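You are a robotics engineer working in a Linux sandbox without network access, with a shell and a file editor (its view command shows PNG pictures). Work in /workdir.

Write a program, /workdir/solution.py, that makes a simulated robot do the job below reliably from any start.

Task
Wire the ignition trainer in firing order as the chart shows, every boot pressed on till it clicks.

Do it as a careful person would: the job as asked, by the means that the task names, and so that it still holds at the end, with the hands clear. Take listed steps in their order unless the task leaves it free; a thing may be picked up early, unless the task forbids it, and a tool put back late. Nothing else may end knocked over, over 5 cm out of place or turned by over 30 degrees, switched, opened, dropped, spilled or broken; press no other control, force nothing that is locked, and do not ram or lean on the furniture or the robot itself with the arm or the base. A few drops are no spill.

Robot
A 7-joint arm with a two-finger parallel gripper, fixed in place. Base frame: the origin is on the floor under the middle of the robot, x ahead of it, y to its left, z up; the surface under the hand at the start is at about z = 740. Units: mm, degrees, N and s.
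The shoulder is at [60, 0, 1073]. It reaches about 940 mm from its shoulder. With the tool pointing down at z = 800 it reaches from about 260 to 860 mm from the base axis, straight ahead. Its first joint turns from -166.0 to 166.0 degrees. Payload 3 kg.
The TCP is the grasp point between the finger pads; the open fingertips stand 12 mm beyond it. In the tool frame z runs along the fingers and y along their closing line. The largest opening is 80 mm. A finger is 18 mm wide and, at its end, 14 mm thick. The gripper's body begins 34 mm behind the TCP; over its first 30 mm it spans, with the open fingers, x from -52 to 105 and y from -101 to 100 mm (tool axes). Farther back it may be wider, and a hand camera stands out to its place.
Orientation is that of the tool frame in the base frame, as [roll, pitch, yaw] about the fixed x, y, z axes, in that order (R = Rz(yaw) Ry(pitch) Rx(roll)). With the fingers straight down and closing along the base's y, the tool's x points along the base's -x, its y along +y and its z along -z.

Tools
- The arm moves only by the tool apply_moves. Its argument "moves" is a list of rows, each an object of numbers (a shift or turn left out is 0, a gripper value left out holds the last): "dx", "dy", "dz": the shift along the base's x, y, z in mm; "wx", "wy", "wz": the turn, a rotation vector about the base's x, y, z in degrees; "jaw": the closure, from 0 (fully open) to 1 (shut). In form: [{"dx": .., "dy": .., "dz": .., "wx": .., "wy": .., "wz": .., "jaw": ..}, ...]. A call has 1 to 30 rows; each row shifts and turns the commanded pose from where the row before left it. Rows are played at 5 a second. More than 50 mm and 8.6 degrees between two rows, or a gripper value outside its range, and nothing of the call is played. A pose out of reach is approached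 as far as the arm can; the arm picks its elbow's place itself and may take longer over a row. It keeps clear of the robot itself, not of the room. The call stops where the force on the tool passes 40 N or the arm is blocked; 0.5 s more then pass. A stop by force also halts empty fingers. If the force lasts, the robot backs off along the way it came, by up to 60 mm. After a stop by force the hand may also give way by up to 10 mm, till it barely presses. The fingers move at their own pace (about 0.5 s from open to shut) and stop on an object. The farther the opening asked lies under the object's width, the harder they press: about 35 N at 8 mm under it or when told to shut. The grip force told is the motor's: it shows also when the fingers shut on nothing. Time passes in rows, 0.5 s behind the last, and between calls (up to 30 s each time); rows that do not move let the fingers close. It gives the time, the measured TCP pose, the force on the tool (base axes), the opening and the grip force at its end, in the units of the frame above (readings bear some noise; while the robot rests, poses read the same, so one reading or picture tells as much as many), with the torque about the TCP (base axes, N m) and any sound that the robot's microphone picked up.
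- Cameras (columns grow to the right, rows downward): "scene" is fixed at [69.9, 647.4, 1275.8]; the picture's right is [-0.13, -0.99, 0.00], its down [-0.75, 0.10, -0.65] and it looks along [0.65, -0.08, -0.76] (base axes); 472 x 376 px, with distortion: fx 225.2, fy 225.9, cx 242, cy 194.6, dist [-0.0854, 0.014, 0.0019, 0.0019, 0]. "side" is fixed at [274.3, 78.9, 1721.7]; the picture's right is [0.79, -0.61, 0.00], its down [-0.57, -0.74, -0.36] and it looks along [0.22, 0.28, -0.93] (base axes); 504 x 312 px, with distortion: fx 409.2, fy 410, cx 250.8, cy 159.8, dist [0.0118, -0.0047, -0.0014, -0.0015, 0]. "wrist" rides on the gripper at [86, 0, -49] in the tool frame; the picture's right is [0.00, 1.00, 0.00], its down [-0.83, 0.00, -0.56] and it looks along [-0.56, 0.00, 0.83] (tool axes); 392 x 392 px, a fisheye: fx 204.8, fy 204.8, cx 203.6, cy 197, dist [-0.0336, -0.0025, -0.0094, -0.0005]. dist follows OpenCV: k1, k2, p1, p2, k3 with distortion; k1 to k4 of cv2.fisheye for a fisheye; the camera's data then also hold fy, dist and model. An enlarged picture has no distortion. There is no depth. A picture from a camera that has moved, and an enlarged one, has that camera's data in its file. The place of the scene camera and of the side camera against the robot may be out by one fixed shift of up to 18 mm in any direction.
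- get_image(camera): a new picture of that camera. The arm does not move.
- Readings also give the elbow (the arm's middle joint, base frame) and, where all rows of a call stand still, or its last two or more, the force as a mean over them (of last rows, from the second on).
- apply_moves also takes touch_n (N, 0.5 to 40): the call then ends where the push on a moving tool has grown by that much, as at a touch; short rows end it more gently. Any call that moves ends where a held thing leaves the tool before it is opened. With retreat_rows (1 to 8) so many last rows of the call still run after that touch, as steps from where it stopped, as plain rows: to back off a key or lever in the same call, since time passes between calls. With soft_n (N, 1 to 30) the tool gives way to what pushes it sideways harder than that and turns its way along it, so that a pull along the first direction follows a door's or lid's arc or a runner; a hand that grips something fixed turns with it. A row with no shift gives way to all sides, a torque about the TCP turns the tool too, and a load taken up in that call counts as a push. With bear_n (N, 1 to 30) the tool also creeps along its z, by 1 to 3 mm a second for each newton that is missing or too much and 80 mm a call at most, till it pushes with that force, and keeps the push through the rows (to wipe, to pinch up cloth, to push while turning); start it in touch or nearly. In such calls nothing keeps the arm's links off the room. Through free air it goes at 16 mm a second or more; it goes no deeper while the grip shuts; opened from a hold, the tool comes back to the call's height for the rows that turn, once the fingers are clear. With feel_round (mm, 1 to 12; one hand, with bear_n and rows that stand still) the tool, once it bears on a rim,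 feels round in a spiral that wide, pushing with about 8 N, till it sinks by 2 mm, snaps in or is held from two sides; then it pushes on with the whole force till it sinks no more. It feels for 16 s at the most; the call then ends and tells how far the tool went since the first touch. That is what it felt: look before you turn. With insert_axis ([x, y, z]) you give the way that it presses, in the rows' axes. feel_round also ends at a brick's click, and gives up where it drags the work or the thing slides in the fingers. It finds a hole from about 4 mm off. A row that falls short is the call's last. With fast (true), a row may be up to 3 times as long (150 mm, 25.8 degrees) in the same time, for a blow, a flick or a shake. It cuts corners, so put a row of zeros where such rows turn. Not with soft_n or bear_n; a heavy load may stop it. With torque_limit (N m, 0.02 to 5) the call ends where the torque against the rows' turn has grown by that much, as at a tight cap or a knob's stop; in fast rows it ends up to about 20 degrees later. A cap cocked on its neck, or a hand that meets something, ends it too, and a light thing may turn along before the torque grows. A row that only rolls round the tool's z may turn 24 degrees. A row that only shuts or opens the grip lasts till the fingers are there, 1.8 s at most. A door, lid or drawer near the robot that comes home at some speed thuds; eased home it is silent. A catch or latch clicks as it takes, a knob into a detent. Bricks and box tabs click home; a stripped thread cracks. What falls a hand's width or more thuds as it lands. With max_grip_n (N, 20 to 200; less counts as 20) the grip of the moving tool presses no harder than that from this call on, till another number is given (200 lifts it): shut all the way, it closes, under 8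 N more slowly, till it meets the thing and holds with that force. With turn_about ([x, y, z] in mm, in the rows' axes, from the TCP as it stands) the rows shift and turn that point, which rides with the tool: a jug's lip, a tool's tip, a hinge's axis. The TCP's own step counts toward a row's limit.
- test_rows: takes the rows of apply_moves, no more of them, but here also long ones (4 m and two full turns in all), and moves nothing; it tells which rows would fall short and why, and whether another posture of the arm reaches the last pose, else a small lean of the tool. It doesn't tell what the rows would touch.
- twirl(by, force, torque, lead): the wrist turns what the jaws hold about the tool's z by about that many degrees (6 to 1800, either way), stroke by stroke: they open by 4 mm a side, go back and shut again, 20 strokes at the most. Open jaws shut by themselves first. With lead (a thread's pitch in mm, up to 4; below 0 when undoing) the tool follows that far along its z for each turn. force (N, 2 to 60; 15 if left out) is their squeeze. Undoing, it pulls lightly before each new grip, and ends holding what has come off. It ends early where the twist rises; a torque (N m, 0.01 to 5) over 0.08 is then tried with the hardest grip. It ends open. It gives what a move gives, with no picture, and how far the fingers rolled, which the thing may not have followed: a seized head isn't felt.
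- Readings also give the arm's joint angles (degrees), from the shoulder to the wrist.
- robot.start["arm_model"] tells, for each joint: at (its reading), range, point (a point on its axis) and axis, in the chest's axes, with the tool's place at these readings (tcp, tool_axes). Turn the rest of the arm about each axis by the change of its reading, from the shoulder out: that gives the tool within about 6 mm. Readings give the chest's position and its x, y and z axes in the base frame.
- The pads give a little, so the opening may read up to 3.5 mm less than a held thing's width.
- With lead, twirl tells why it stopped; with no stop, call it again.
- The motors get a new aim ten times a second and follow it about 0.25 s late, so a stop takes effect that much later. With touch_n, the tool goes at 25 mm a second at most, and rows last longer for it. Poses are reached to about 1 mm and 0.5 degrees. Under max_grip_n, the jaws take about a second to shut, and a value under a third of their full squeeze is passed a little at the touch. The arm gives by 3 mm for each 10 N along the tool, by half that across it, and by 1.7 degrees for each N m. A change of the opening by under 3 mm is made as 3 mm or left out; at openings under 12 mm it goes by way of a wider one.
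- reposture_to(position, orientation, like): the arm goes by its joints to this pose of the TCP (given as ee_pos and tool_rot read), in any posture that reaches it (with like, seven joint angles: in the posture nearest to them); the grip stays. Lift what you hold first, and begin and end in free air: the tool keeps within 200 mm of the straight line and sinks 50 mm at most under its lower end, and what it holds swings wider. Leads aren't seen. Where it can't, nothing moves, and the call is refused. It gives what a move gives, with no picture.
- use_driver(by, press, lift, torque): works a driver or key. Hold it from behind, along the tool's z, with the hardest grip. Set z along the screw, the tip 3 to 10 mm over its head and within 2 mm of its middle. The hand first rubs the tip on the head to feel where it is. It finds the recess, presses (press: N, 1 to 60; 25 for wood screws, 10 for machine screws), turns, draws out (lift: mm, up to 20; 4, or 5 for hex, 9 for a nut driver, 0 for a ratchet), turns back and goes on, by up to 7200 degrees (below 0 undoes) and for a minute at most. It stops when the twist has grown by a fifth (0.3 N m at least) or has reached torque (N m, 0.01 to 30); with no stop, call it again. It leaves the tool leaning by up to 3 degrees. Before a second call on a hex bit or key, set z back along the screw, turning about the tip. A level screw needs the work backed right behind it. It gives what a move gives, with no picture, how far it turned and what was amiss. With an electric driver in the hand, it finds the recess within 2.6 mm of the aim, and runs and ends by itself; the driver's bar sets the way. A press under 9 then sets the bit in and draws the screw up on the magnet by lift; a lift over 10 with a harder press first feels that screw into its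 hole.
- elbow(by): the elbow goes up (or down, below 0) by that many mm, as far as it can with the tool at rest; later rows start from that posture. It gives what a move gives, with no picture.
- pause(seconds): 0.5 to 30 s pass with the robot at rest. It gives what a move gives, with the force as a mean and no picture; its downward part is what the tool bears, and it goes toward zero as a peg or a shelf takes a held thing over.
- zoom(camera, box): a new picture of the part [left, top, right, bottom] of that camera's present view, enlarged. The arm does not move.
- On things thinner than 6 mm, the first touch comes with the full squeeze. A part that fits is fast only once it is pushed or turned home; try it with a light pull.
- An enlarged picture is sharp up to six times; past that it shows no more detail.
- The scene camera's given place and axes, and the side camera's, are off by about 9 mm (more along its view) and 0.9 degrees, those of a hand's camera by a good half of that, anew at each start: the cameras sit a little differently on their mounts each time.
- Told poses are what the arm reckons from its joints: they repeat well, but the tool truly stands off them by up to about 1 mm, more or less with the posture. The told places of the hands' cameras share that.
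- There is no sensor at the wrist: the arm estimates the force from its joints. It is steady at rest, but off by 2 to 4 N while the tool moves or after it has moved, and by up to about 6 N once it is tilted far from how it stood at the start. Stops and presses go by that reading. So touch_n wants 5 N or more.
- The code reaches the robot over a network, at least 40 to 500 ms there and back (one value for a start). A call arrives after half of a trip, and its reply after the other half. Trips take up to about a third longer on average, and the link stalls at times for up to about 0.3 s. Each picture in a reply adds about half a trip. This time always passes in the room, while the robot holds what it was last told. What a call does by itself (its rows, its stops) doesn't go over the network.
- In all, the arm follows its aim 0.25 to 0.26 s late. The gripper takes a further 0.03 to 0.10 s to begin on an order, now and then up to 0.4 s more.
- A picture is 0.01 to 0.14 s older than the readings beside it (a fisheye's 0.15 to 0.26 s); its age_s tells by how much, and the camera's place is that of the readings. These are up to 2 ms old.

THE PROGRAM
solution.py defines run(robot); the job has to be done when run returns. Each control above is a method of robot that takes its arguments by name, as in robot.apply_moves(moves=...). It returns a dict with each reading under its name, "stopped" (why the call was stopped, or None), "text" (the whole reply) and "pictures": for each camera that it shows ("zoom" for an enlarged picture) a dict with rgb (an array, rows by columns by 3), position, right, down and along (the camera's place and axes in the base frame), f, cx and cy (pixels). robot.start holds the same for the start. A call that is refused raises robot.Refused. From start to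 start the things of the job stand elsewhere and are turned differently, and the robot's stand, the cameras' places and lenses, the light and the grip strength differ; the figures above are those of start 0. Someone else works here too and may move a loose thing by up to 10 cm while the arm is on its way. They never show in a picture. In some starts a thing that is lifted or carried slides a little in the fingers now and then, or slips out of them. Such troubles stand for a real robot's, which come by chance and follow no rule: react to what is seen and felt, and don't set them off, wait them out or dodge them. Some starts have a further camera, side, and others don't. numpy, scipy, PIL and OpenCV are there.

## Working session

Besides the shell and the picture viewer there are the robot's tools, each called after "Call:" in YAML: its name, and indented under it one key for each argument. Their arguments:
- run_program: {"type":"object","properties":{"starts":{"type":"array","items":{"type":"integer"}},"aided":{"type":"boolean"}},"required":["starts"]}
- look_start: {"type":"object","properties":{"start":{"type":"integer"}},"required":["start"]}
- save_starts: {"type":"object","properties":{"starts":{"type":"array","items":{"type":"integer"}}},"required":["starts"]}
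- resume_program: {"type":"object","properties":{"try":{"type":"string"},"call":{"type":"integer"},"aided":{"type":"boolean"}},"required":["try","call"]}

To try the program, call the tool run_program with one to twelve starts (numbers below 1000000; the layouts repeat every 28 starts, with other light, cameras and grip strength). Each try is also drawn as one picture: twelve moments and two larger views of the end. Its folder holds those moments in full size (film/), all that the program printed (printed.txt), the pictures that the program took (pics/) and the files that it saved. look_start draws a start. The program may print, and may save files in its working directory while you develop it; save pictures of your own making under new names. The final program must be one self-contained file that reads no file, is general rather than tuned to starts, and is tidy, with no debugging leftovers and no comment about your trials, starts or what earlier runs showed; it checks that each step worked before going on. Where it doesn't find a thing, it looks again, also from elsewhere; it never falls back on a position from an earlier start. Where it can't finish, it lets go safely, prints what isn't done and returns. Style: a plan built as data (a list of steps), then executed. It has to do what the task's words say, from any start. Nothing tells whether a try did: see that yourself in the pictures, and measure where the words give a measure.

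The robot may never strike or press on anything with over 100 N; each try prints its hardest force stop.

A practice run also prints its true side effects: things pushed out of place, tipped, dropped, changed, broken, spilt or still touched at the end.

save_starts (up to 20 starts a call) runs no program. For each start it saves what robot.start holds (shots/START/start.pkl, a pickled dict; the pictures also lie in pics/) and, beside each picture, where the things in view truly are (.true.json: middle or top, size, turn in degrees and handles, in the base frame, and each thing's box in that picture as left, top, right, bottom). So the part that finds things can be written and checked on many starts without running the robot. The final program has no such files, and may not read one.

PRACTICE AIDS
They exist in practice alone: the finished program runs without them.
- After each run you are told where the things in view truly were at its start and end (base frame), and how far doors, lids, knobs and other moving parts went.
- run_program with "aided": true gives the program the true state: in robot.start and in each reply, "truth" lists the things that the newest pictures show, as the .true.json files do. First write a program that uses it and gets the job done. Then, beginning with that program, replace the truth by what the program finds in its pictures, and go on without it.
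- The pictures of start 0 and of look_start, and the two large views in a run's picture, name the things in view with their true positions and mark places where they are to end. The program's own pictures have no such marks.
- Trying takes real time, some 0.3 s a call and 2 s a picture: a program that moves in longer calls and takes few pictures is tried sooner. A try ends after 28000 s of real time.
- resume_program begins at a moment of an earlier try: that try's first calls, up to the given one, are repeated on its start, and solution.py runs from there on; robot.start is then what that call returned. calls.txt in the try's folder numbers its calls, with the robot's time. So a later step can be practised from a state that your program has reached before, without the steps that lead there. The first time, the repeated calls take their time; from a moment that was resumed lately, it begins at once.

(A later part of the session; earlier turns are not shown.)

```bash
cd /workdir && cat src/d_trainer.py src/e_boots.py src/e_cable.py
```

```text
# ---------------------------------------------------------------- finding the trainer

def spot_green(views):
    """The middle of the largest green patch on the table, in the views' frame."""
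    xs, ys = np.arange(-100, 950, 10.0), np.arange(-900, 900, 10.0)
    points = grid(xs, ys, [6.0])
    green = sum(view.sample(is_green(view.rgb), points) for view in views)
    green = cv2.GaussianBlur((green * (norm(points) < 950)).reshape(len(xs), -1), (0, 0), 8)
    return points[green.argmax()] if green.max() > 0.08 else None


def fit_board(view, near):
    """Match the green board, the red cap and the plug block: (x, y, yaw) and the fit's merit."""
    flat = grid(np.arange(-195, 160, 10.0), np.arange(-70, 165, 10.0), [6.0])
    x, y = flat[:, 0], flat[:, 1]
    on_board = (abs(x + 20) < 160) & (abs(y - 45) < 100)
    on_cap, on_block = np.hypot(x, y) < 45, (abs(x + 20) < 140) & (abs(y - 115) < 27)
    points = flat + np.outer(66 * on_cap + 42 * on_block, UP)
    green_weight = np.where(on_board & ~on_cap & ~on_block, 1, -1)
    green, red = is_green(view.rgb), is_reddish(view.rgb)

    def score(poses):
        placed = points @ turn(np.outer(-poses[:, 2], UP)) + (poses * [1, 1, 0])[:, None]
        total = view.sample(green, placed) @ green_weight + 2 * view.sample(red, placed) @ on_cap
        return total / len(points)

    shifts = np.arange(-100, 101, 20.0)
    poses = grid(near[0] + shifts, near[1] + shifts, np.arange(0, 360, 15.0))
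    return climb(score, poses[score(poses).argmax()], [12, 12, 8])


def find_board(arm):
    """Set the arm's frame roughly on the trainer, and the camera's white on the plug block."""
    scene = arm.robot.start["pictures"]["scene"]["rgb"].shape
    for bearing in (None, 45, 0, 90, -45):
        if bearing is not None:
            arm.go(heading(bearing) * 400 + 330 * UP, tool_axes(bearing + 180))
        picture = arm.robot.zoom(camera="scene", box=[0, 0, scene[1], scene[0]])["pictures"]["zoom"]
        below = arm.view(arm.pos + arm.rot @ (CAMERA_AT + 300 * CAMERA_AXES[:, 2]), 450)
        near = spot_green([View(picture).place(arm.origin, arm.axes), below])
        if near is None:
            continue
        rot = tool_axes(azimuth_of(near) + 180, -15)
        arm.go(arm.aim(near, 380, rot), rot)
        view = arm.view(near, 250)
        (x, y, yaw), merit = fit_board(view, near)
        print("board", near, x, y, yaw, merit)  # dev
        if merit > 0.15:
            arm.origin, arm.axes = arm.origin + [x, y, 0], turn(UP * yaw)
            block = grid([-95, -85, -25, -15, 45, 55], [105, 115, 125], [48.0])
            view.place(arm.origin, arm.axes)
            arm.gain = 120 / np.median(view.sample(view.rgb, block, 120), 0)
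            return
    raise Trouble("the trainer was not found")


def brass_tops(view):
    """The towers' brass tops in a picture, as (tower index, pixel) pairs."""
    rgb = cv2.GaussianBlur(view.rgb, (0, 0), 1)
    r, g, b = np.moveaxis(rgb, 2, 0)
    brass = (g > 0.62 * r) & (g < 0.95 * r) & (b < 0.58 * g) & (r > 50)
    count, labels, stats, middles = cv2.connectedComponentsWithStats(brass.astype(np.uint8))
    radius = 3.5 * view.f / norm(view.at - TOWERS[-1])
    spots = []
    for label in range(1, count):
        if 0.8 < stats[label, cv2.CC_STAT_AREA] / radius ** 2 < 5:
            blob = (labels == label).astype(np.uint8)
            rim = cv2.dilate(blob, np.ones((9, 9))) > cv2.dilate(blob, np.ones((5, 5)))
            if np.median(g[rim]) < 0.75 * g[blob > 0].mean():
                spots.append(middles[label])
    if len(spots) < 4:
        return []
    offsets = np.array(spots)[None] - view.project(TOWERS)[:, None]
    misses = norm(offsets[None] - offsets.reshape(-1, 1, 1, 2))
    miss = misses[np.minimum(misses.min(2), 2 * radius).sum(1).argmin()]
    pairs = [(i, spots[row.argmin()]) for i, row in enumerate(miss) if row.min() < 2 * radius]
    return pairs if len(pairs) >= 4 else []


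def adjust(arm, sightings):
    """Fit the camera's error on the hand and the trainer's pose to the towers as seen."""
    origin, axes = arm.origin, arm.axes

    def misses(x):
        frame = origin + x[6:9], axes @ turn(UP * x[9])
        errors = [view.place(*frame, x[:6]).project(TOWERS[i]) - pixel for view, i, pixel in sightings]
        return np.r_[np.ravel(errors), x[:3] / 5, x[3:6] / 0.6, x[8] / 1.5]

    fit = least_squares(misses, np.zeros(10), loss="soft_l1")
    arm.mount, arm.origin, arm.axes = fit.x[:6], origin + fit.x[6:9], axes @ turn(UP * fit.x[9])
    return np.sqrt(np.mean(fit.fun[:-7] ** 2))


def calibrate(arm):
    """Look at the towers from several sides; set the exact frame and the camera's place."""
    sightings, cap = [], 98 * UP
    for azimuth, lean, camera in ((180, 0, (-110, 0, 165)), (270, -34, (-90, 0, 190)),
                                  (270, -34, (90, 0, 190)), (360, 0, (110, 0, 165)),
                                  (325, 40, (85, -60, 140)), (395, 35, (80, 55, 150))):
        rot = tool_axes(azimuth, lean)
        arm.go(cap + camera - rot @ CAMERA_AT, rot)
        view = arm.view(cap, 58)
        sightings += [(view, i, pixel) for i, pixel in brass_tops(view)]
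    if len(sightings) < 16:
        raise Trouble("the towers were not found")
    error = adjust(arm, sightings)
    print("calibrated", len(sightings), error, arm.mount.round(2), arm.origin.round(1), azimuth_of(arm.axes[:, 0]))  # dev
    if error > 3:
        raise Trouble("the towers' sightings disagree")


def find_chart(arm):
    """The middle of the chart's front edge and its turn: (x, y, yaw)."""
    arm.go(np.array([0, 20, 330.0]), tool_axes(270))
    view = arm.view(np.array([0, 280, 60.0]), 400)
    least, most = view.rgb.min(2), view.rgb.max(2)
    white = cv2.blur(((least > 85) & (least > 0.83 * most)).astype(np.float32), (3, 3))
    across, back = grid(np.arange(-245, 250, 10.0), np.arange(-35, 40, 10.0)).T
    points = np.c_[across, back, CHART_SLOPE * np.maximum(back, 0)]
    weight = np.where((abs(across) < CHART_WIDTH / 2) & (back > 0), 1, -1)

    def score(poses):
        placed = points @ turn(np.outer(-poses[:, 2], UP)) + (poses * [1, 1, 0])[:, None]
        return view.sample(white, placed) @ weight / np.sum(weight > 0)

    poses = grid(np.arange(-200, 201, 20.0), np.arange(190, 400, 15.0), np.arange(-40, 41, 8.0))
    pose, merit = climb(score, poses[score(poses).argmax()], [15, 10, 6])
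    print("chart", pose.round(), merit)  # dev
    return pose if merit > 0.3 else None


# ---------------------------------------------------------------- finding boots

LENGTH = {"short": 36.0, "long": 60.0}
RADIUS = {"short": 10.5, "long": 9.0}
TAPER, TAIL_RADIUS, CABLE_RADIUS = 11.8, 4.9, 3.5


class Boot(namedtuple("Boot", "kind colour tail axis merit")):
    """A boot: `tail` is where its cable leaves it, `axis` points to its mouth."""

    @property
    def mouth(self):
        return self.tail + LENGTH[self.kind] * self.axis

    @property
    def middle(self):
        return (self.tail + self.mouth) / 2

    @property
    def lying(self):
        return abs(self.axis[2]) < 0.25 and self.middle[2] < RADIUS[self.kind] + 4


def outline(kind, tails, axes, eye, sheen=0.1):
    """Points on the outlines of boots as seen from `eye`, and the outward directions there.

    The flanks lie `sheen` inside the true ones, since rubber shines at a grazing angle.
    """
    length, radius = LENGTH[kind], RADIUS[kind]
    tails, axes = tails[:, None], axes[:, None]
    side = unit(np.cross(axes, tails - eye))
    away = np.cross(side, axes)
    gap = np.maximum(dot(tails - eye, away), 2 * radius)[..., None]

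    stations = np.tile(np.r_[2, 6, 10, 14, np.linspace(23, length - 2, 5)], 2)[:, None]
    signs = np.repeat([1, -1], 9)[:, None]
    radii = np.interp(stations, [0, TAPER], [TAIL_RADIUS, radius]) - sheen
    slope = (stations < TAPER) * (radius - TAIL_RADIUS) / TAPER
    centres = tails + stations * axes
    sine = np.clip((slope * dot(centres - eye, axes)[..., None] - radii) / gap, -1, 1)
    radial = signs * np.sqrt(1 - sine ** 2) * side + sine * away
    flanks = centres + radii * radial, unit(radial - slope * axes)

    def rim(centre, out, size, arc, far):
        ray, arc = unit(centre - eye), np.radians(arc)[:, None]
        along = dot(ray, out)[..., None]
        return (centre + size * (np.cos(arc) * side + far * np.sin(arc) * away),
                unit(-far * along * np.cos(arc) * side + np.sin(arc) * unit(out - along * ray)))

    mouths = tails + length * axes
    mouth_shows, tail_shows = dot(eye - mouths, axes)[..., None] > 0, dot(tails - eye, axes)[..., None] > 0
    mouth = rim(mouths, axes, radius, np.linspace(35, 145, 7), np.where(mouth_shows, 1, -1))
    tail = rim(tails, -axes, np.where(tail_shows, CABLE_RADIUS, TAIL_RADIUS), np.linspace(60, 120, 4), -1)
    return [np.concatenate(parts, 1) for parts in zip(flanks, mouth, tail)]


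def boot_score(views, boot):
    """A function that rates poses (middles, axes) of a boot by its dark shape and its cable."""
    length, blur = LENGTH[boot.kind], 3.0
    layers = [cv2.GaussianBlur(view.rubber, (0, 0), 0.6 * blur * view.scale(boot.middle)) for view in views]

    def score(middles, axes):
        tails, total = middles - axes * length / 2, 0
        stub = tails[:, None] - np.array([[3], [7], [11]]) * axes[:, None]
        core = tails[:, None] + np.linspace(8, length - 4, 5)[:, None] * axes[:, None]
        for view, layer in zip(views, layers):
            points, outward = outline(boot.kind, tails, axes, view.at)
            inner, outer = (view.sample(layer, points + way * outward, np.nan) for way in (-blur, blur))
            total = total + (0.6 * np.nan_to_num(inner - outer).mean(1)
                             + 0.2 * view.sample(layer, core).mean(1)
                             + 0.2 * view.sample(view.cable[boot.colour], stub).mean(1))
        rim = RADIUS[boot.kind] * np.sqrt(1 - np.minimum(axes[:, 2] ** 2, 1))
        lowest = tails[:, 2] + np.minimum(TAPER * axes[:, 2], length * axes[:, 2]) - rim
        return total / len(views) + 0.02 * np.minimum(lowest + 2, 0)

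    return score


def edge_score(view, boot):
    """A function that rates poses of a boot by the edges along its outline and its cable's."""
    pixel = 1 / view.scale(boot.middle)

    def strength(points, outward, filling):
        inner, outer = (view.sample(view.smooth, points + way * pixel * outward, np.nan) for way in (-1, 1))
        step, inside = norm(inner - outer), view.sample(filling, points - 3 * pixel * outward)
        return np.nan_to_num(step / (step + 20) * (0.2 + 0.8 * inside)).mean(1)

    def score(middles, axes):
        tails = middles - axes * LENGTH[boot.kind] / 2
        sides = unit(np.cross(axes, tails - view.at))[:, None] * np.repeat([[1], [-1]], 3, 0)
        flanks = tails[:, None] - np.tile([[2], [5], [8]], (2, 1)) * axes[:, None] + CABLE_RADIUS * sides
        return (0.8 * strength(*outline(boot.kind, tails, axes, view.at), view.rubber)
                + 0.2 * strength(flanks, sides, view.cable[boot.colour]))

    return score


def nudged(boot, changes):
    """Middles and axes of a boot after changes of (shift, two tilts in radians)."""
    across = np.linalg.svd(boot.axis[None])[2][1:]
    return boot.middle + changes[:, :3], unit(boot.axis + changes[:, 3:] @ across)


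def changed(boot, change, merit):
    (middle,), (axis,) = nudged(boot, change[None])
    return boot._replace(tail=middle - axis * LENGTH[boot.kind] / 2, axis=axis, merit=merit)


def match_shape(views, boot):
    """Move a boot onto the dark shape near it."""
    score = boot_score(views, boot)
    return changed(boot, *climb(lambda x: score(*nudged(boot, x)), np.zeros(5), [4, 4, 4, 0.25, 0.25]))


def edges_near(view, boot, reach):
    """For each outline point the best edge within `reach`: its pixel, normal and strength."""
    (points,), (outward,) = outline(boot.kind, boot.tail[None], boot.axis[None], view.at)
    pixel = 1 / view.scale(boot.middle)
    offsets = np.linspace(-1, 1, 41) * max(reach, 1.5 * pixel)

    def along(image, extra):
        return view.sample(image, points[:, None] + (offsets[:, None] + extra) * outward[:, None], np.nan)

    step = norm(along(view.smooth, pixel) - along(view.smooth, -pixel))
    sides = (0.2 + 0.8 * along(view.rubber, -3 * pixel)) * (1 - 0.5 * along(view.rubber, 3 * pixel))
    strength = np.nan_to_num(step / (step + 20) * sides)
    found = points + offsets[strength.argmax(1), None] * outward
    return view.project(found), unit(view.project(found + outward) - view.project(found)), strength.max(1)


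def match_edges(views, boot, leeway=(10, 0.5), reaches=(3.5, 2.5, 1.5, 1.0, 0.6)):
    """Lay a boot's outline on the edges in the pictures; `leeway` is for its place and tilt."""
    x, length = np.zeros(6), LENGTH[boot.kind]
    for reach in reaches:
        edges = [edges_near(view, changed(boot, x[:5], 0), reach) for view in views]

        def misses(x):
            middles, axes = nudged(boot, x[None, :5])
            errors = [x / np.repeat([*leeway, 0.3], (3, 2, 1))]
            for view, (pixels, normals, strengths) in zip(views, edges):
                points = outline(boot.kind, middles - axes * length / 2, axes, view.at, 0.1 + x[5])[0][0]
                errors.append(1.5 * strengths * dot(view.project(points) - pixels, normals))
            return np.concatenate(errors)

        x = least_squares(misses, x, loss="soft_l1", x_scale=[1, 1, 1, 0.05, 0.05, 0.3], max_nfev=12).x
    return changed(boot, x[:5], np.mean([strengths for _, _, strengths in edges]))


def find_boots(views, room, places, colour):
    """The boots on `colour` cables that the pictures show at any of these places."""
    depth, seen = np.zeros(len(places)), np.zeros(len(places))
    for view in views:
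        inside = cv2.distanceTransform((view.rubber > 0.4).astype(np.uint8), cv2.DIST_L2, 3)
        depth += np.minimum(view.sample(inside, places) / view.scale(places), 6) / 6
        seen += view.sees(places)
    depth = depth / np.maximum(seen, 2)
    places, depth = places[depth > 0.55], depth[depth > 0.55]
    free = room.clearance(places) > 3
    places, depth = places[free], depth[free]

    turns = np.arange(150)
    rise = (2 * turns + 1) / 150 - 1
    sphere = heading(137.5 * turns) * np.sqrt(1 - rise ** 2)[:, None] + np.outer(rise, UP)
    axes = np.tile(sphere, (5, 1))
    offsets = axes * np.repeat([-18, -9, 0, 9, 18], len(sphere))[:, None]
    boots = []
    for _ in range(14):
        if not len(places):
            break
        seed = places[depth.argmax()]
        showing, fits = [view for view in views if view.sees(seed)], []
        for kind in LENGTH:
            best = boot_score(showing, Boot(kind, colour, seed, UP, 0))(seed + offsets, axes).argmax()
            tail = seed + offsets[best] - axes[best] * LENGTH[kind] / 2
            fits.append(match_edges(showing, match_shape(showing, Boot(kind, colour, tail, axes[best], 0))))
        boot = max(fits, key=lambda fit: fit.merit)
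        keep = norm(places - seed) > 16
        cable = np.mean([view.sample(view.cable[colour], boot.tail - np.outer([4, 8], boot.axis))
                         for view in showing])
        if boot.merit > 0.25 and cable > 0.3 and room.clearance(np.array([boot.tail, boot.middle])).min() > 0:
            keep &= off_segment(places, boot.tail, boot.mouth) > 16
            boots.append(boot)
        places, depth = places[keep], depth[keep]
    boots.sort(key=lambda boot: -boot.merit)
    return [boot for i, boot in enumerate(boots)
            if all(off_segment(boot.middle, other.tail, other.mouth) > 12 for other in boots[:i])]


# ---------------------------------------------------------------- following cables

LEAD_LENGTH = 348.0     # a red lead's cable, from tail to tail
STRIDE = 4.0            # a traced cable is a row of points this far apart


def cable_layer(view, colour, near):
    """How much each pixel looks like the middle of a cable about as far away as `near`."""
    r, g, b = np.moveaxis(view.smooth, 2, 0)
    excess = r - np.maximum(g, b) if colour == "red" else b - np.maximum(r, g)
    radius = CABLE_RADIUS * view.scale(near)
    disc = cv2.getStructuringElement(cv2.MORPH_ELLIPSE, (2 * int(2.2 * radius) + 1,) * 2)
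    narrow = cv2.morphologyEx(excess, cv2.MORPH_TOPHAT, disc) / np.maximum(excess, 20)
    return cv2.GaussianBlur(view.cable[colour] * ramp(narrow, 0.05, 0.35), (0, 0), 0.6 * radius)


def trace(views, boot, length=LEAD_LENGTH, width=400):
    """Follow the cable out of a boot by beam search: points along it, and how well each shows."""
    layers = [cable_layer(view, boot.colour, boot.tail) for view in views]
    ring = np.vstack([[0, 0, 0], 0.08 * heading(np.arange(0, 360, 60)), 0.19 * heading(np.arange(0, 360, 40))])

    def showing(points):
        return np.mean([view.sample(layer, points, 0.4) for view, layer in zip(views, layers)], 0)

    starts = boot.tail + grid(*[[-1.5, 0, 1.5]] * 3)
    paths, ways, totals = starts[:, None], np.tile(-boot.axis, (len(starts), 1)), np.zeros(len(starts))
    for _ in range(round(length / STRIDE)):
        first = unit(np.cross(ways, [0.43, 0.76, 0.49]))[:, None]
        second = np.cross(ways[:, None], first)
        ways = unit(ways[:, None] + ring[:, :1] * first + ring[:, 1:2] * second)
        points = paths[:, -1:] + STRIDE * ways
        totals = (totals[:, None] + showing(points) - 4 * dot(ring, ring) - (points[..., 2] < 1)).ravel()
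        points, ways = points.reshape(-1, 3), ways.reshape(-1, 3)
        order = np.argsort(-totals)
        cells = np.round(np.c_[points, 8 * ways][order]).astype(np.int64) @ 1009 ** np.arange(6)
        keep = order[np.sort(np.unique(cells, return_index=True)[1])[:width]]
        paths = np.concatenate([paths[keep // len(ring)], points[keep, None]], 1)
        ways, totals = ways[keep], totals[keep]
    return paths[0], showing(paths[0])
```

```bash
cd /workdir && cat src/f_room.py src/g_hand.py
```

```text
# ---------------------------------------------------------------- room for the hand

# The hand and its shut fingers, as boxes in the tool's frame.
HAND = np.array([[(-18, 18), (-100, 100), (-60, -35)], [(-23, 23), (-100, 100), (-105, -75)],
                 [(-52, -28), (-13, 13), (-84, -46)], [(79, 103), (-15, 15), (-70, -39)],
                 [(30, 75), (-8, 8), (-92, -72)], [(-42, 42), (-42, 42), (-240, -115)]], float)
FINGERS = np.array([[(-9, 9), (-13, 13), (-12, 12)], [(-10, 10), (-24, 24), (-30, -23)]], float)


def skin(boxes, pitch):
    """Points over the faces of boxes."""
    faces = []
    for box in boxes:
        points = grid(*[np.linspace(low, high, int((high - low) / pitch) + 2) for low, high in box])
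        faces.append(points[np.any((points == box[:, 0]) | (points == box[:, 1]), 1)])
    return np.vstack(faces)


def fingers(opening):
    return FINGERS + np.outer([0, 1, 0], [-opening / 2, opening / 2])


@lru_cache
def finger_skin(opening):
    return skin(fingers(opening), 9)


HAND_SKIN = skin(HAND, 14)

# Upright cylinders (x, y, radius, top) and boxes (x, y, half length, half depth, top).
CYLINDERS = ([(0, 0, 53, 72), (-125, 10, 30, 84), (-125, 10, 11, 120)]
             + [(x, y, 9, z) for x, y, z in TOWERS]
             + [(x, y, r, z) for name, (x, y, _) in POSTS.items() if "plug" in name
                for r, z in ((12, 68), (6, 95))])
BOXES = [(0, 0, 2000, 2000, 0), (-20, 45, 160, 100, 6), (-20, 115, 140, 27, 48), (65, 0, 13, 20, 55)]


class Room:
    """The things on the table: the trainer, the chart, seated boots and their cables."""

    def __init__(self, chart):
        self.chart, self.seated, self.cables = chart, {}, {}

    def clearance(self, points):
        x, y, z = np.moveaxis(points, -1, 0)
        boots = [(*boot.tail[:2], 11, boot.tail[2] + 5) for boot in self.seated.values()]
        gaps = [np.maximum(np.hypot(x - a, y - b) - r, z - top) for a, b, r, top in CYLINDERS + boots]
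        gaps += [np.max([abs(x - a) - long, abs(y - b) - deep, z - top], 0)
                 for a, b, long, deep, top in BOXES]
        if self.chart is not None:
            across, back, _ = np.moveaxis((points - self.chart * [1, 1, 0]) @ turn(UP * self.chart[2]), -1, 0)
            front = (z - CHART_SLOPE * back) / np.hypot(1, CHART_SLOPE)
            gaps.append(np.max([abs(across) - CHART_WIDTH / 2, front, z - CHART_HEIGHT], 0) - 6)
        return np.min(gaps, 0)

    def hand_gap(self, places, rot, parts=HAND_SKIN):
        """The least clearance of the hand with the TCP at any of these places."""
        return self.clearance(np.reshape(places, (-1, 1, 3)) + parts @ rot.T).min()


def cable_gap(cable, places, rot, opening):
    """The least clearance between a cable and the hand at any of these places."""
    boxes = np.r_[HAND, fingers(opening)]
    local = ((cable - np.reshape(places, (-1, 1, 3))) @ rot).reshape(-1, 1, 3)
    gaps = np.max(abs(local - boxes.mean(2)) - np.ptp(boxes, axis=2) / 2, 2)
    return gaps.min(initial=100) - CABLE_RADIUS


# ---------------------------------------------------------------- taking a boot by its cable

TRAVEL = 340.0       # TCP height that clears the leads' arches and the chart
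PINCH = 16.0         # the cable is best pinched this far behind the boot
FIRM_REACH = 23.0    # from farther behind, it would buckle before the boot clicks
STANDOFF = 45.0

Grasp = namedtuple("Grasp", "pos rot side reach slant opening")


def travel(arm, pos, rot):
    """Go over the top of everything to a pose."""
    height = max(TRAVEL, pos[2])
    path = [arm.within_reach(np.r_[arm.pos[:2], height], arm.rot)] if arm.pos[2] < height - 20 else []
    arm.follow(path + [arm.within_reach(np.r_[pos[:2], height], rot), (pos, rot)])


def pinches(cable, wanted, firmness):
    """All ways to pinch a cable, which starts at a boot's tail, with what each costs.

    The fingers come from `side`, slanted toward the boot. They may be skewed against the
    cable, which then yields to them. `firmness` weighs the wish to come from `wanted`.
    """
    for index in range(round(PINCH / STRIDE), min(len(cable) - 2, 28), 2):
        reach, tangent = index * STRIDE, unit(cable[index - 2] - cable[index + 2])
        first = unit(wanted - dot(wanted, tangent) * tangent)
        for roll in range(-120, 121, 10):
            side = turn(tangent * roll) @ first
            for skew in (skew for skew in range(-48, 49, 12) if abs(skew) <= 1.5 * reach):
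                axis, opening = turn(side * skew) @ tangent, round(24 + 22 * np.tan(np.radians(abs(skew))))
                for slant in (45, 52, 38):
                    sine, cosine = np.sin(np.radians(slant)), np.cos(np.radians(slant))
                    x, z = sine * axis + cosine * side, cosine * axis - sine * side
                    cost = (firmness * abs(roll) + skew ** 2 / 40 + 2 * abs(slant - 45)
                            + 0.8 * reach + 10 * (reach > FIRM_REACH))
                    if z[2] < -0.3:
                        yield cost, Grasp(cable[index], np.c_[x, np.cross(z, x), z], side, reach, slant, opening)


def choose_grasp(arm, room, cable, wanted, firmness):
    """The cheapest pinch that the arm reaches and that leaves the hand room."""
    others = np.vstack([np.zeros((0, 3)), *room.cables.values()])
    best, least = None, np.inf
    for cost, grasp in sorted(pinches(cable, wanted, firmness), key=lambda option: option[0]):
        if cost > least:
            break
        tips = finger_skin(grasp.opening)
        shallow = np.clip(0.7 - room.hand_gap(grasp.pos, grasp.rot, tips), 1, None)
        grasp = grasp._replace(pos=grasp.pos + shallow * grasp.side)
        if shallow > 8 or room.hand_gap(grasp.pos, grasp.rot) < 3:
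            continue
        ready = grasp.pos + STANDOFF * grasp.side
        way = [grasp.pos, (grasp.pos + ready) / 2] + [ready + rise * UP for rise in (0, 25, 50, 100, 150)]
        gap = min(room.hand_gap(way, grasp.rot), room.hand_gap(way[1:], grasp.rot, tips))
        own = cable_gap(cable[round(grasp.reach / STRIDE) + 20:], way, grasp.rot, grasp.opening)
        other = cable_gap(others, way, grasp.rot, grasp.opening)
        cost += 5 * max(0, 9 - gap) + 3 * max(0, 4 - own) + max(0, 6 - other)
        if gap > 3 and cost < least and arm.reaches(grasp.pos, grasp.rot) and arm.reaches(ready, grasp.rot):
            best, least = grasp, cost
            info = round(gap), round(own), round(other)  # dev
    if best is None:
        raise Trouble("there is no room to pinch the cable")
    print("  grasp", best.pos.round(), "side", best.side.round(2), "y", best.rot[:, 1].round(2), best.reach, best.slant, best.opening, info, round(least))  # dev
    return best


def holding(arm):
    return 3 < arm.opening < 9


def pinch(arm, boot, grasp):
    """Go in from the standoff and close; returns the boot as expected in the tool's frame."""
    arm.open_to(grasp.opening)
    arm.go(grasp.pos + 8 * grasp.side, grasp.rot, step=15)
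    arm.play(arm.rows([(grasp.pos, grasp.rot)], 3), touch_n=9)
    arm.open_to(0)
    print("  pinched", arm.opening, (arm.pos - grasp.pos).round(1), arm.force.round(1))  # dev
    if not holding(arm):
        raise Trouble("the fingers did not close on one cable")
    axis = turn([0, grasp.slant, 0]) @ UP
    return boot._replace(tail=grasp.reach * axis, axis=axis)


def stub(boot):
    """The first stretch of a boot's cable."""
    if boot.lying:
        boot = boot._replace(tail=np.r_[boot.tail[:2], RADIUS[boot.kind]], axis=unit(boot.axis * [1, 1, 0]))
    return boot.tail - np.outer(np.arange(11) * STRIDE, boot.axis)


def look_closely(arm, room, boot, grasp):
    """See the boot anew from both sides of the place where the hand waits."""
    ready, views = grasp.pos + STANDOFF * grasp.side, []
    hand = np.r_[HAND_SKIN, finger_skin(grasp.opening)]
    for way in (-1, 1):
        places = [ready + way * shift * grasp.rot[:, 1] for shift in (30, 20, 10)]
        clear = [place for place in places if room.hand_gap(place, grasp.rot, hand) > 5 and arm.reaches(place, grasp.rot)]
        arm.go((clear + [ready])[0], grasp.rot)
        views.append(arm.view(boot.middle, 60))
    around = np.arange(-45, 46, 3.0)
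    found = [other for other in find_boots(views, room, boot.middle + grid(around, around, around), boot.colour)
             if other.kind == boot.kind and norm(other.middle - boot.middle) < 45]
    if not found:
        raise Trouble("the %s boot is not where it was seen" % boot.kind)
    return min(found, key=lambda other: norm(other.middle - boot.middle))


def take_loose(arm, room, boot):
    """Pinch the cable of a boot that lies about."""
    grasp = choose_grasp(arm, room, stub(boot), UP, 1)
    arm.open_to(grasp.opening)
    travel(arm, grasp.pos + STANDOFF * grasp.side, grasp.rot)
    for _ in range(4):
        before, boot = boot, look_closely(arm, room, boot, grasp)
        print("  close", boot.middle.round(1), boot.axis.round(2), round(boot.merit, 2))  # dev
        grasp = choose_grasp(arm, room, stub(boot), UP, 1)
        arm.go(grasp.pos + STANDOFF * grasp.side, grasp.rot, step=20)
        if norm(boot.tail - before.tail) < 8 and angle(boot.axis, before.axis) < 15:
            break
    return pinch(arm, boot, grasp)


def view_arch(arm, room, boot):
    """Pictures of the cable that stands over a seated boot, from three sides."""
    arm.open_to(80)
    middle, views = boot.tail + [20, -45, 10], []
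    for azimuth in (395, 360, 325):
        rot = tool_axes(azimuth, 12)
        travel(arm, *arm.within_reach(arm.aim(middle, 290, rot), rot))
        views.append(arm.view(middle, 145))
    return views


def take_hanging(arm, room, post):
    """Pinch the free end of the lead that is seated on `post`."""
    arm.robot.tag = "arch"  # dev
    views = view_arch(arm, room, room.seated[post])
    arm.robot.tag = ""  # dev
    cable, showing = trace(views, room.seated[post])
    print("  arch", cable[-1].round(), round(azimuth_of(cable[50] - cable[0]) % 360), showing.mean().round(2), showing[-6:].round(1))  # dev
    cable = cable[::-1]
    boot = Boot("short", "red", cable[0], unit(cable[0] - cable[3]), 0)
    grasp = choose_grasp(arm, room, cable, heading(0), 0.25)
    travel(arm, grasp.pos + STANDOFF * grasp.side, grasp.rot)
    return pinch(arm, boot, grasp)
```

```bash
cd /workdir && cat src/h_seat.py src/i_job.py
```

```text
# ---------------------------------------------------------------- seating a boot

ENGAGE = {"short": 4.0, "long": 9.0}     # how far a boot slips on before it resists
DEPTH = {"short": 12.0, "long": 25.5}    # how far a seated boot's mouth is under the post's top


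def in_world(arm, held):
    return held._replace(tail=arm.pos + arm.rot @ held.tail, axis=arm.rot @ held.axis)


def measure_held(arm, held):
    """See how the boot hangs in the fingers."""
    if not holding(arm):
        raise Trouble("the cable slipped out")
    boot, reach, length = in_world(arm, held), norm(held.tail), LENGTH[held.kind]
    arm.robot.tag = "held"  # dev
    view = arm.view(boot.middle, 45 + reach / 5)
    arm.robot.tag = ""  # dev
    swings = np.arange(-24, 25, 4.0)
    tries = grid(swings, swings[2:-2], np.arange(-12, 28, 3.0))
    axes = turn(tries[:, :2] @ [arm.rot[:, 1], np.cross(boot.axis, arm.rot[:, 1])]) @ boot.axis
    tails = boot.tail + reach * (axes - boot.axis) + tries[:, 2:] * axes
    middles, cables = tails + axes * length / 2, tails + np.linspace(0.1, 0.5, 5)[:, None, None] * (arm.pos - tails)
    rough = (boot_score([view], boot)(middles, axes) - 0.002 * norm(tries)
             + 0.2 * view.sample(view.cable[boot.colour], cables, 0.7).mean(0))

    # One picture tells distance poorly, so the best guess at each distance is refined.
    order, score, fits = np.argsort(-rough), edge_score(view, boot), []
    for i in order[np.sort(np.unique(norm(middles - view.at)[order] // 4, return_index=True)[1])[:12]]:
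        guess = boot._replace(tail=tails[i], axis=axes[i])
        fits.append(changed(guess, *climb(lambda x: score(*nudged(guess, x)), np.zeros(5), [2, 2, 2, 0.1, 0.1])))
    best = max(fits, key=lambda fit: fit.merit)
    boot = match_edges([view], best, reaches=(1.0, 0.6))
    held = boot._replace(tail=(boot.tail - arm.pos) @ arm.rot, axis=boot.axis @ arm.rot)
    print("  held", held.tail.round(1), held.axis.round(2), round(best.merit, 2), boot.mouth.round(1), round(angle(boot.axis, -UP)))  # dev
    if best.merit < 0.4 or off_segment(arm.pos, boot.tail, boot.tail - 160 * boot.axis) > 10 + reach / 4:
        raise Trouble("the boot does not show below the fingers")
    return held


def upright(held, azimuth, tilt=(0, 0)):
    """Tool axes that hang the held boot mouth down, the hand toward `azimuth`.

    `tilt` leans the cable to the hand's front side and toward the hand; a lead that hangs
    in the fingers turns like a weathervane to where its cable leans.
    """
    rot = tool_axes(azimuth, 45)
    lean = turn(tilt[0] * heading(azimuth) + tilt[1] * heading(azimuth + 90))
    return lean @ turn(swing(rot @ held.axis, -UP)) @ rot


def mouth_at(held, place, rot):
    return place - rot @ held.mouth, rot


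def press(arm, held, top, limit=33):
    """Slip the boot over its post, stand it straight and push till it clicks."""
    boot, start = in_world(arm, held), arm.pos
    engaged = top - ENGAGE[held.kind] * UP - boot.mouth
    asked = engaged + (boot.mouth - boot.tail) * [1, 1, 0] - 2 * UP
    arm.play(arm.rows([(start + engaged, arm.rot), (start + asked, arm.rot)], 2.5) + [{}] * 2)
    while True:
        depth = top[2] - in_world(arm, held).mouth[2]
        print("   ", round(depth, 1), arm.force.round(1), arm.opening, arm.reply.get("heard", ""))  # dev
        clicked = "snap" in str(arm.reply.get("heard"))
        if clicked or arm.reply["stopped"] or arm.force[2] > limit or depth > DEPTH[held.kind] + 10:
            break
        step = -(3.0 if arm.force[2] < 22 else 1.5) * UP
        arm.play([arm.row(step / 2)] * 2 + [{}] * 2)
        asked = asked + step
    if not arm.reply["stopped"]:
        arm.play([arm.row((arm.pos - start - asked) * UP / 2)] * 2)
    return clicked


def hover(arm, held, top, rot):
    """Bring the boot's mouth to just over a post, by sight."""
    for height in (20, 9, 9, 9, 9):
        arm.follow([mouth_at(held, top + height * UP, rot)], step=10)
        held = measure_held(arm, held)
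        if height < 10 and norm(in_world(arm, held).mouth - top - height * UP) < 2.5:
            arm.follow([mouth_at(held, top + 3 * UP, rot)], step=3)
            return held
    raise Trouble("the boot does not hold still in the fingers")


def shorten(arm, held, top):
    """Hang the boot on its post, let the fingers glide down the cable and pinch it again."""
    arm.follow([mouth_at(held, top - (ENGAGE[held.kind] + 2) * UP, arm.rot)], step=3)
    shot(arm, "hung")  # dev
    arm.open_to(14)
    tail = top + (LENGTH[held.kind] - ENGAGE[held.kind]) * UP
    arm.go(tail + PINCH * UP, step=8)
    arm.open_to(0)
    shot(arm, "slid")  # dev
    return measure_held(arm, held._replace(tail=(tail - arm.pos) @ arm.rot, axis=-UP @ arm.rot))


def seat(arm, held, top, rot):
    """Put the held boot on a post and press it home."""
    held = hover(arm, held, top, rot)
    if norm(held.tail) > FIRM_REACH:
        held = shorten(arm, held, top)
        if norm((in_world(arm, held).mouth - top)[:2]) > 4:
            arm.go(arm.pos + 20 * UP, step=10)
            held = hover(arm, held, top, rot)
    if not press(arm, held, top):
        raise Trouble("the boot did not click")


def let_go(arm, distance):
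    """Open a little and back the fingers off the cable."""
    arm.open_to(18)
    back = -arm.rot[:, 2]
    arm.follow([(arm.pos + 30 * back, arm.rot)], step=10)
    arm.follow([arm.within_reach(arm.pos + (distance - 30) * back, arm.rot)], step=25)


# ---------------------------------------------------------------- the job

Step = namedtuple("Step", "post kind colour anchor azimuth")

PLAN = [
    Step("plug 1", "long", "red", None, 395),
    Step("tower 1", "short", "red", "plug 1", 390),
    Step("plug 2", "long", "red", None, 395),
    Step("tower 2", "short", "red", "plug 2", 385),
    Step("plug 3", "long", "red", None, 395),
    Step("tower 3", "short", "red", "plug 3", 358),
    Step("middle tower", "short", "blue", None, 378),
    Step("plug 4", "long", "red", None, 395),
    Step("tower 4", "short", "red", "plug 4", 342),
]

CARRY = 400.0        # TCP height at which a dangling lead clears the arches
AREAS = {"left": ((-280, 30), (140, 260)), "right": ((240, 10), (140, 260)), "front": ((0, -120), (200, 80))}


def survey(arm, room, area, colour, sides):
    """The boots that lie in one area of the table."""
    (x, y), (wide, deep) = AREAS[area]
    middle, views = np.array([x, y, 0.0]), []
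    home = azimuth_of(-arm.origin @ arm.axes - middle)
    arm.open_to(80)
    arm.robot.tag = "survey"  # dev
    for side in sides:
        rot = tool_axes(home + side)
        travel(arm, *arm.within_reach(arm.aim(middle, 450, rot), rot))
        views.append(arm.view(middle, max(wide, deep)))
    arm.robot.tag = ""  # dev
    places = middle + grid(np.arange(-wide, wide, 4.0), np.arange(-deep, deep, 4.0), [10.0])
    boots = [boot for boot in find_boots(views, room, places, colour) if boot.merit > 0.38]
    for b in boots: print("  seen", b.kind, b.middle.round(), b.axis.round(2), round(b.merit, 2))  # dev
    return boots


def find_loose(arm, room, step):
    areas = ["front"] if step.colour == "blue" else ["left", "right"] if step.post < "plug 3" else ["right", "left"]
    for area in areas:
        for sides in ((-50, 50), (-90, -20, 80)):
            boots = [boot for boot in survey(arm, room, area, step.colour, sides) if boot.kind == step.kind]
            if boots:
                return min(boots, key=lambda boot: boot.middle[1])
    raise Trouble("no loose %s boot was found" % step.kind)


def working_azimuth(arm, held, step, tilt, heights):
    """The azimuth nearest to the step's own at which the arm reaches the post."""
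    top = POSTS[step.post]
    for azimuth in range(step.azimuth, 310, -5):
        if all(arm.reaches(*mouth_at(held, top + height * UP, upright(held, azimuth, tilt))) for height in heights):
            print("  azimuth", azimuth)  # dev
            return azimuth
    raise Trouble("the arm does not reach %s" % step.post)


def bring_loose(arm, room, step):
    held, top = take_loose(arm, room, find_loose(arm, room, step)), POSTS[step.post]
    if step.colour == "blue":
        rot = upright(held, step.azimuth)
        arm.follow([(np.r_[arm.pos[0], -125, 110], arm.rot), (np.array([80, -100, 200.0]), tool_axes(360)),
                    mouth_at(held, top + 65 * heading(step.azimuth) + 25 * UP, rot)], step=20)
        held = measure_held(arm, held)
        return held, upright(held, step.azimuth)
    azimuth = working_azimuth(arm, held, step, (9, 9), (-25, 120))
    away, aside, rot = (upright(held, azimuth, tilt) for tilt in ((3, -8), (10, 0), (9, 9)))
    arm.follow([arm.within_reach(arm.pos + rise * UP, arm.rot) for rise in (100, 300)], step=25)
    arm.follow([arm.within_reach(np.r_[arm.pos[0], 20, CARRY], away), arm.within_reach(np.r_[top[:2], CARRY], aside),
                mouth_at(held, top + 150 * UP, rot)], step=25)
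    arm.robot.pause(seconds=1.5)
    arm.robot.tag = "wide"; arm.view(arm.pos, 999); arm.robot.tag = ""; truth(arm, "")  # dev
    return measure_held(arm, held), rot


def bring_hanging(arm, room, step):
    held, top = take_hanging(arm, room, step.anchor), POSTS[step.post]
    shot(arm, "pinched")  # dev
    azimuth = working_azimuth(arm, held, step, (0, 0), (0, 30))
    rot = upright(held, azimuth)
    rise = max(0, top[2] + 25 - in_world(arm, held).mouth[2])
    arm.follow([(arm.pos + rise * UP, arm.rot), mouth_at(held, top + 30 * UP, rot)], step=15)
    held = measure_held(arm, held)
    return held, upright(held, azimuth)


def connect(arm, room, step):
    held, rot = (bring_hanging if step.anchor else bring_loose)(arm, room, step)
    top = POSTS[step.post]
    seat(arm, held, top, rot)
    shot(arm, "pressed " + step.post)  # dev
    room.seated[step.post] = Boot(step.kind, step.colour, top + (LENGTH[step.kind] - DEPTH[step.kind]) * UP, -UP, 1)
    let_go(arm, 50 if step.kind == "long" else 130)


def run(robot):
    arm = Arm(robot)
    arm.open_to(80)
    find_board(arm)
    calibrate(arm)
    room = Room(find_chart(arm))
    for step in PLAN:
        print("STEP", step.post)  # dev
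        connect(arm, room, step)
        travel(arm, *arm.within_reach(np.r_[arm.pos[:2], TRAVEL], arm.rot)); shot(arm, "done " + step.post); truth(arm, step.post)  # dev
```

```bash
cd /workdir && cat dev/xc.py dev/wrap.py dev/n.sh dev/show.py dev/replay.py dev/t12.py; ls runs; cat runs/029/notes.txt | head -150
```

```text
def shot(arm,tag,P=(-20,30,140),w=200):
    r=arm.robot; r.tag=tag
    for cam in ('scene',):
        p=r.start['pictures'][cam]; v=View(p).place(arm.origin,arm.axes); c=v.project(np.array(P,float)); h=w*v.scale(np.array(P,float)); H,W=p['rgb'].shape[:2]
        r.zoom(camera=cam,box=[float(max(0,c[0]-h)),float(max(0,c[1]-h*.8)),float(min(W,c[0]+h)),float(min(H,c[1]+h*.8))])
    r.tag=''
def truth(arm,tag):
    if 'truth' not in arm.robot.start: return
    seen={}
    for cam in ('scene','side'):
        if cam not in arm.robot.start['pictures']: continue
        for t in arm.robot.get_image(camera=cam).get('truth',[]):
            c=(np.array(t['centre'])-arm.origin)@arm.axes
            if 'boot' in t['name'] and c[2]>13: seen[tuple((c/6).round())]=f"{t['name'][0]}{c.round().astype(int).tolist()}{t.get('tilt','')}"
    print('   T',' '.join(seen.values()))
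# ---- dev wrapper
import pickle, traceback, time, builtins
np.set_printoptions(suppress=True,linewidth=200)
_notes=[]
def print(*a,**k): _notes.append(f'{len(LOG.log):4d} '+' '.join(map(str,a)))
class _Log:
    def __init__(s,robot): s._r=robot; s.start=robot.start; s.Refused=robot.Refused; s.log=[('start',{},robot.start,'')]; s.tag=''
    def __getattr__(s,n):
        f=getattr(s._r,n)
        def call(**k):
            r=f(**k); s.log.append((n,k,r,s.tag)); return r
        return call
_run=run
def run(robot):
    global LOG
    LOG=_Log(robot); t0=time.process_time()
    try: _run(LOG)
    except Exception: _notes.append('!! '+traceback.format_exc()[-600:])
    finally:
        builtins.print('cpu',round(time.process_time()-t0),'last',[n for n in _notes if 'STEP' in n][-1:],*[n[-150:] for n in _notes if '!!' in n],sep=' ; ')
        open('notes.txt','w').write('\n'.join(_notes)+'\n'); pickle.dump(LOG.log,open('log.pkl','wb'))
#!/bin/bash
# n.sh RUNGLOB [from-regex]
sed -n "/${2:-STEP}/,\$p" /workdir/runs/$1*/notes.txt | grep -v '^ *[0-9]*     [-0-9]' | cut -c1-${3:-200}
from mont import *
import sys,re,glob
def logs(run):
    return [(d.split('/')[-1],pickle.load(open(d+'/log.pkl','rb'))) for r in run.split(',') for d in sorted(glob.glob(f'/workdir/runs/{r}*'))]
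def pics(run,pat='.'):
    return [(f'{n[:3]}.{i} {t}',r['pictures']['zoom']['rgb']) for n,L in logs(run) for i,(c,k,r,t) in enumerate(L) if c=='zoom' and re.search(pat,f'{i} {t} {k["camera"]}')]
if __name__=='__main__':
    run=sys.argv[1]; pat=sys.argv[2] if len(sys.argv)>2 else '.'; cols=int(sys.argv[3]) if len(sys.argv)>3 else 4; w=int(sys.argv[4]) if len(sys.argv)>4 else 400
    P=pics(run,pat); print(len(P))
    if len(sys.argv)>5: P=eval('P['+sys.argv[5]+']')
    save('/workdir/view/a.png',mont([p[1] for p in P],cols,w,w,[p[0] for p in P]))
from show import *
import lib; from lib import *
np.set_printoptions(suppress=True,linewidth=200,precision=2)
class Fake:
    """replays a log, call by call"""
    class Refused(Exception): pass
    def __init__(s,L): s.L=L; s.i=0; s.start=L[0][2]
    def _next(s):
        j=s.i+1
        while s.L[j][0]!='zoom': j+=1
        return j
    def zoom(s,**k): s.i=s._next(); return s.L[s.i][2]
    def pause(s,**k):
        j=s._next()
        while 'ee_pos' not in s.L[j][2]: j-=1
        return s.L[j][2]
Arm.follow=lambda *a,**k:None
def views(L,arm,pat='.'):
    out=[]; last=L[0][2]
    for i,(c,k,r,t) in enumerate(L):
        if 'ee_pos' in r: last=r
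        if c=='zoom' and k['camera']=='wrist' and re.search(pat,f'{i} {t}'):
            arm.reply=last; v=arm.as_view(r['pictures']['zoom']); v.i=i; v.hand=(arm.pos,arm.rot,arm.opening); out.append(v)
    return out
def setup(L):
    import io,contextlib
    arm=Arm(Fake(L))
    with contextlib.redirect_stdout(io.StringIO()): find_board(arm); calibrate(arm)
    return arm
def u8(im): return np.clip(im,0,255).astype(np.uint8)
def draw(v,boots,k=1):
    im=cv2.resize(u8(v.rgb*1.3),None,fx=k,fy=k,interpolation=cv2.INTER_CUBIC)
    for b in boots:
        P,_=outline(b.kind,b.tail[None],b.axis[None],v.at)
        for p in v.project(P[0]): cv2.circle(im,tuple((((p+.5)*k-.5)*16).astype(int)),16,(0,255,0) if b.kind=='short' else (0,255,255),-1,shift=4)
    return im
def tr(n):
    import json
    return [t for t in json.load(open(f'/workdir/shots/{int(n.split("start")[1])%28}/pics/000_scene.true.json'))['things'] if 'boot' in t['name']]
# in-hand fit vs truth, aided runs:  t12.py RUNS [minidx]
from replay import *
import io,contextlib,time
class A:
    class robot: pass
def cases(runs):
  for run in runs.split(','):
    for n,L in logs(run):
        arm=setup(L); st={}
        for line in open(f'/workdir/runs/{n}/notes.txt'):
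            m=re.match(r' *(\d+) STEP (.*)',line)
            if m: st[int(m[1])]=m[2]
        for v in views(L,arm,'held'):
            pos,rot,op=v.hand; post=st[max(k for k in st if k<=v.i)]
            T=[t for t in L[v.i][2].get('truth',[]) if 'boot' in t['name']]; kind='long' if 'plug' in post else 'short'
            C=[((np.array(t['centre'])-arm.origin)@arm.axes,t['tilt']) for t in T if kind in t['name']]
            if not C: continue
            c,tilt=min(C,key=lambda x:off_segment(x[0],pos+rot@[20,0,20],pos+rot@[90,0,90])); d=(c-pos)@rot
            yield n,v,post,kind,c,tilt,d
if __name__=='__main__':
  ims=[]
  for n,v,post,kind,c,tilt,d in cases(sys.argv[1]):
    a=A(); a.pos,a.rot,a.opening=v.hand; a.view=lambda *x:v
    ax=turn([0,50,0])@UP; reach=norm(d)-LENGTH[kind]/2
    try:
        with contextlib.redirect_stdout(io.StringIO()): h=measure_held(a,Boot(kind,'blue' if 'mid' in post else 'red',reach*ax,ax,0))
    except Trouble as e: print(n,v.i,post,e); continue
    b=in_world(a,h); e=(b.middle-c)@v.axes; bad=norm(e)>1.6 or abs(angle(b.axis,-UP)-tilt)>3
    if bad or 'mid' in post:
        print(n,v.i,post,h.tail.round(1),h.axis,e.round(1),angle(b.axis,-UP).round(1),tilt,'BAD'*int(bad))
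        p=v.project(b.middle).astype(int); im=draw(v,[b],3); ims.append(np.pad(im,((300,300),(300,300),(0,0)))[p[1]*3+60:p[1]*3+540,p[0]*3+60:p[0]*3+540])
  save('/workdir/view/a.png',mont(ims[-12:],4,440,440))
002_start1
004_start0
005_start0
006_start0
007_start0
008_start0
009_start0
010_start0
011_start0
012_start0
012_start12
012_start15
013_start15
014_start12
014_start15
014_start16
014_start20
015_start0
016_start0
017_start0
018_start0
019_start0
020_start0
021_start0
022_start0
023_start0
023_start3
024_start0
025_start0
026_start0
027_start0
028_start0
029_start0cat: runs/029/notes.txt: No such file or directory
```

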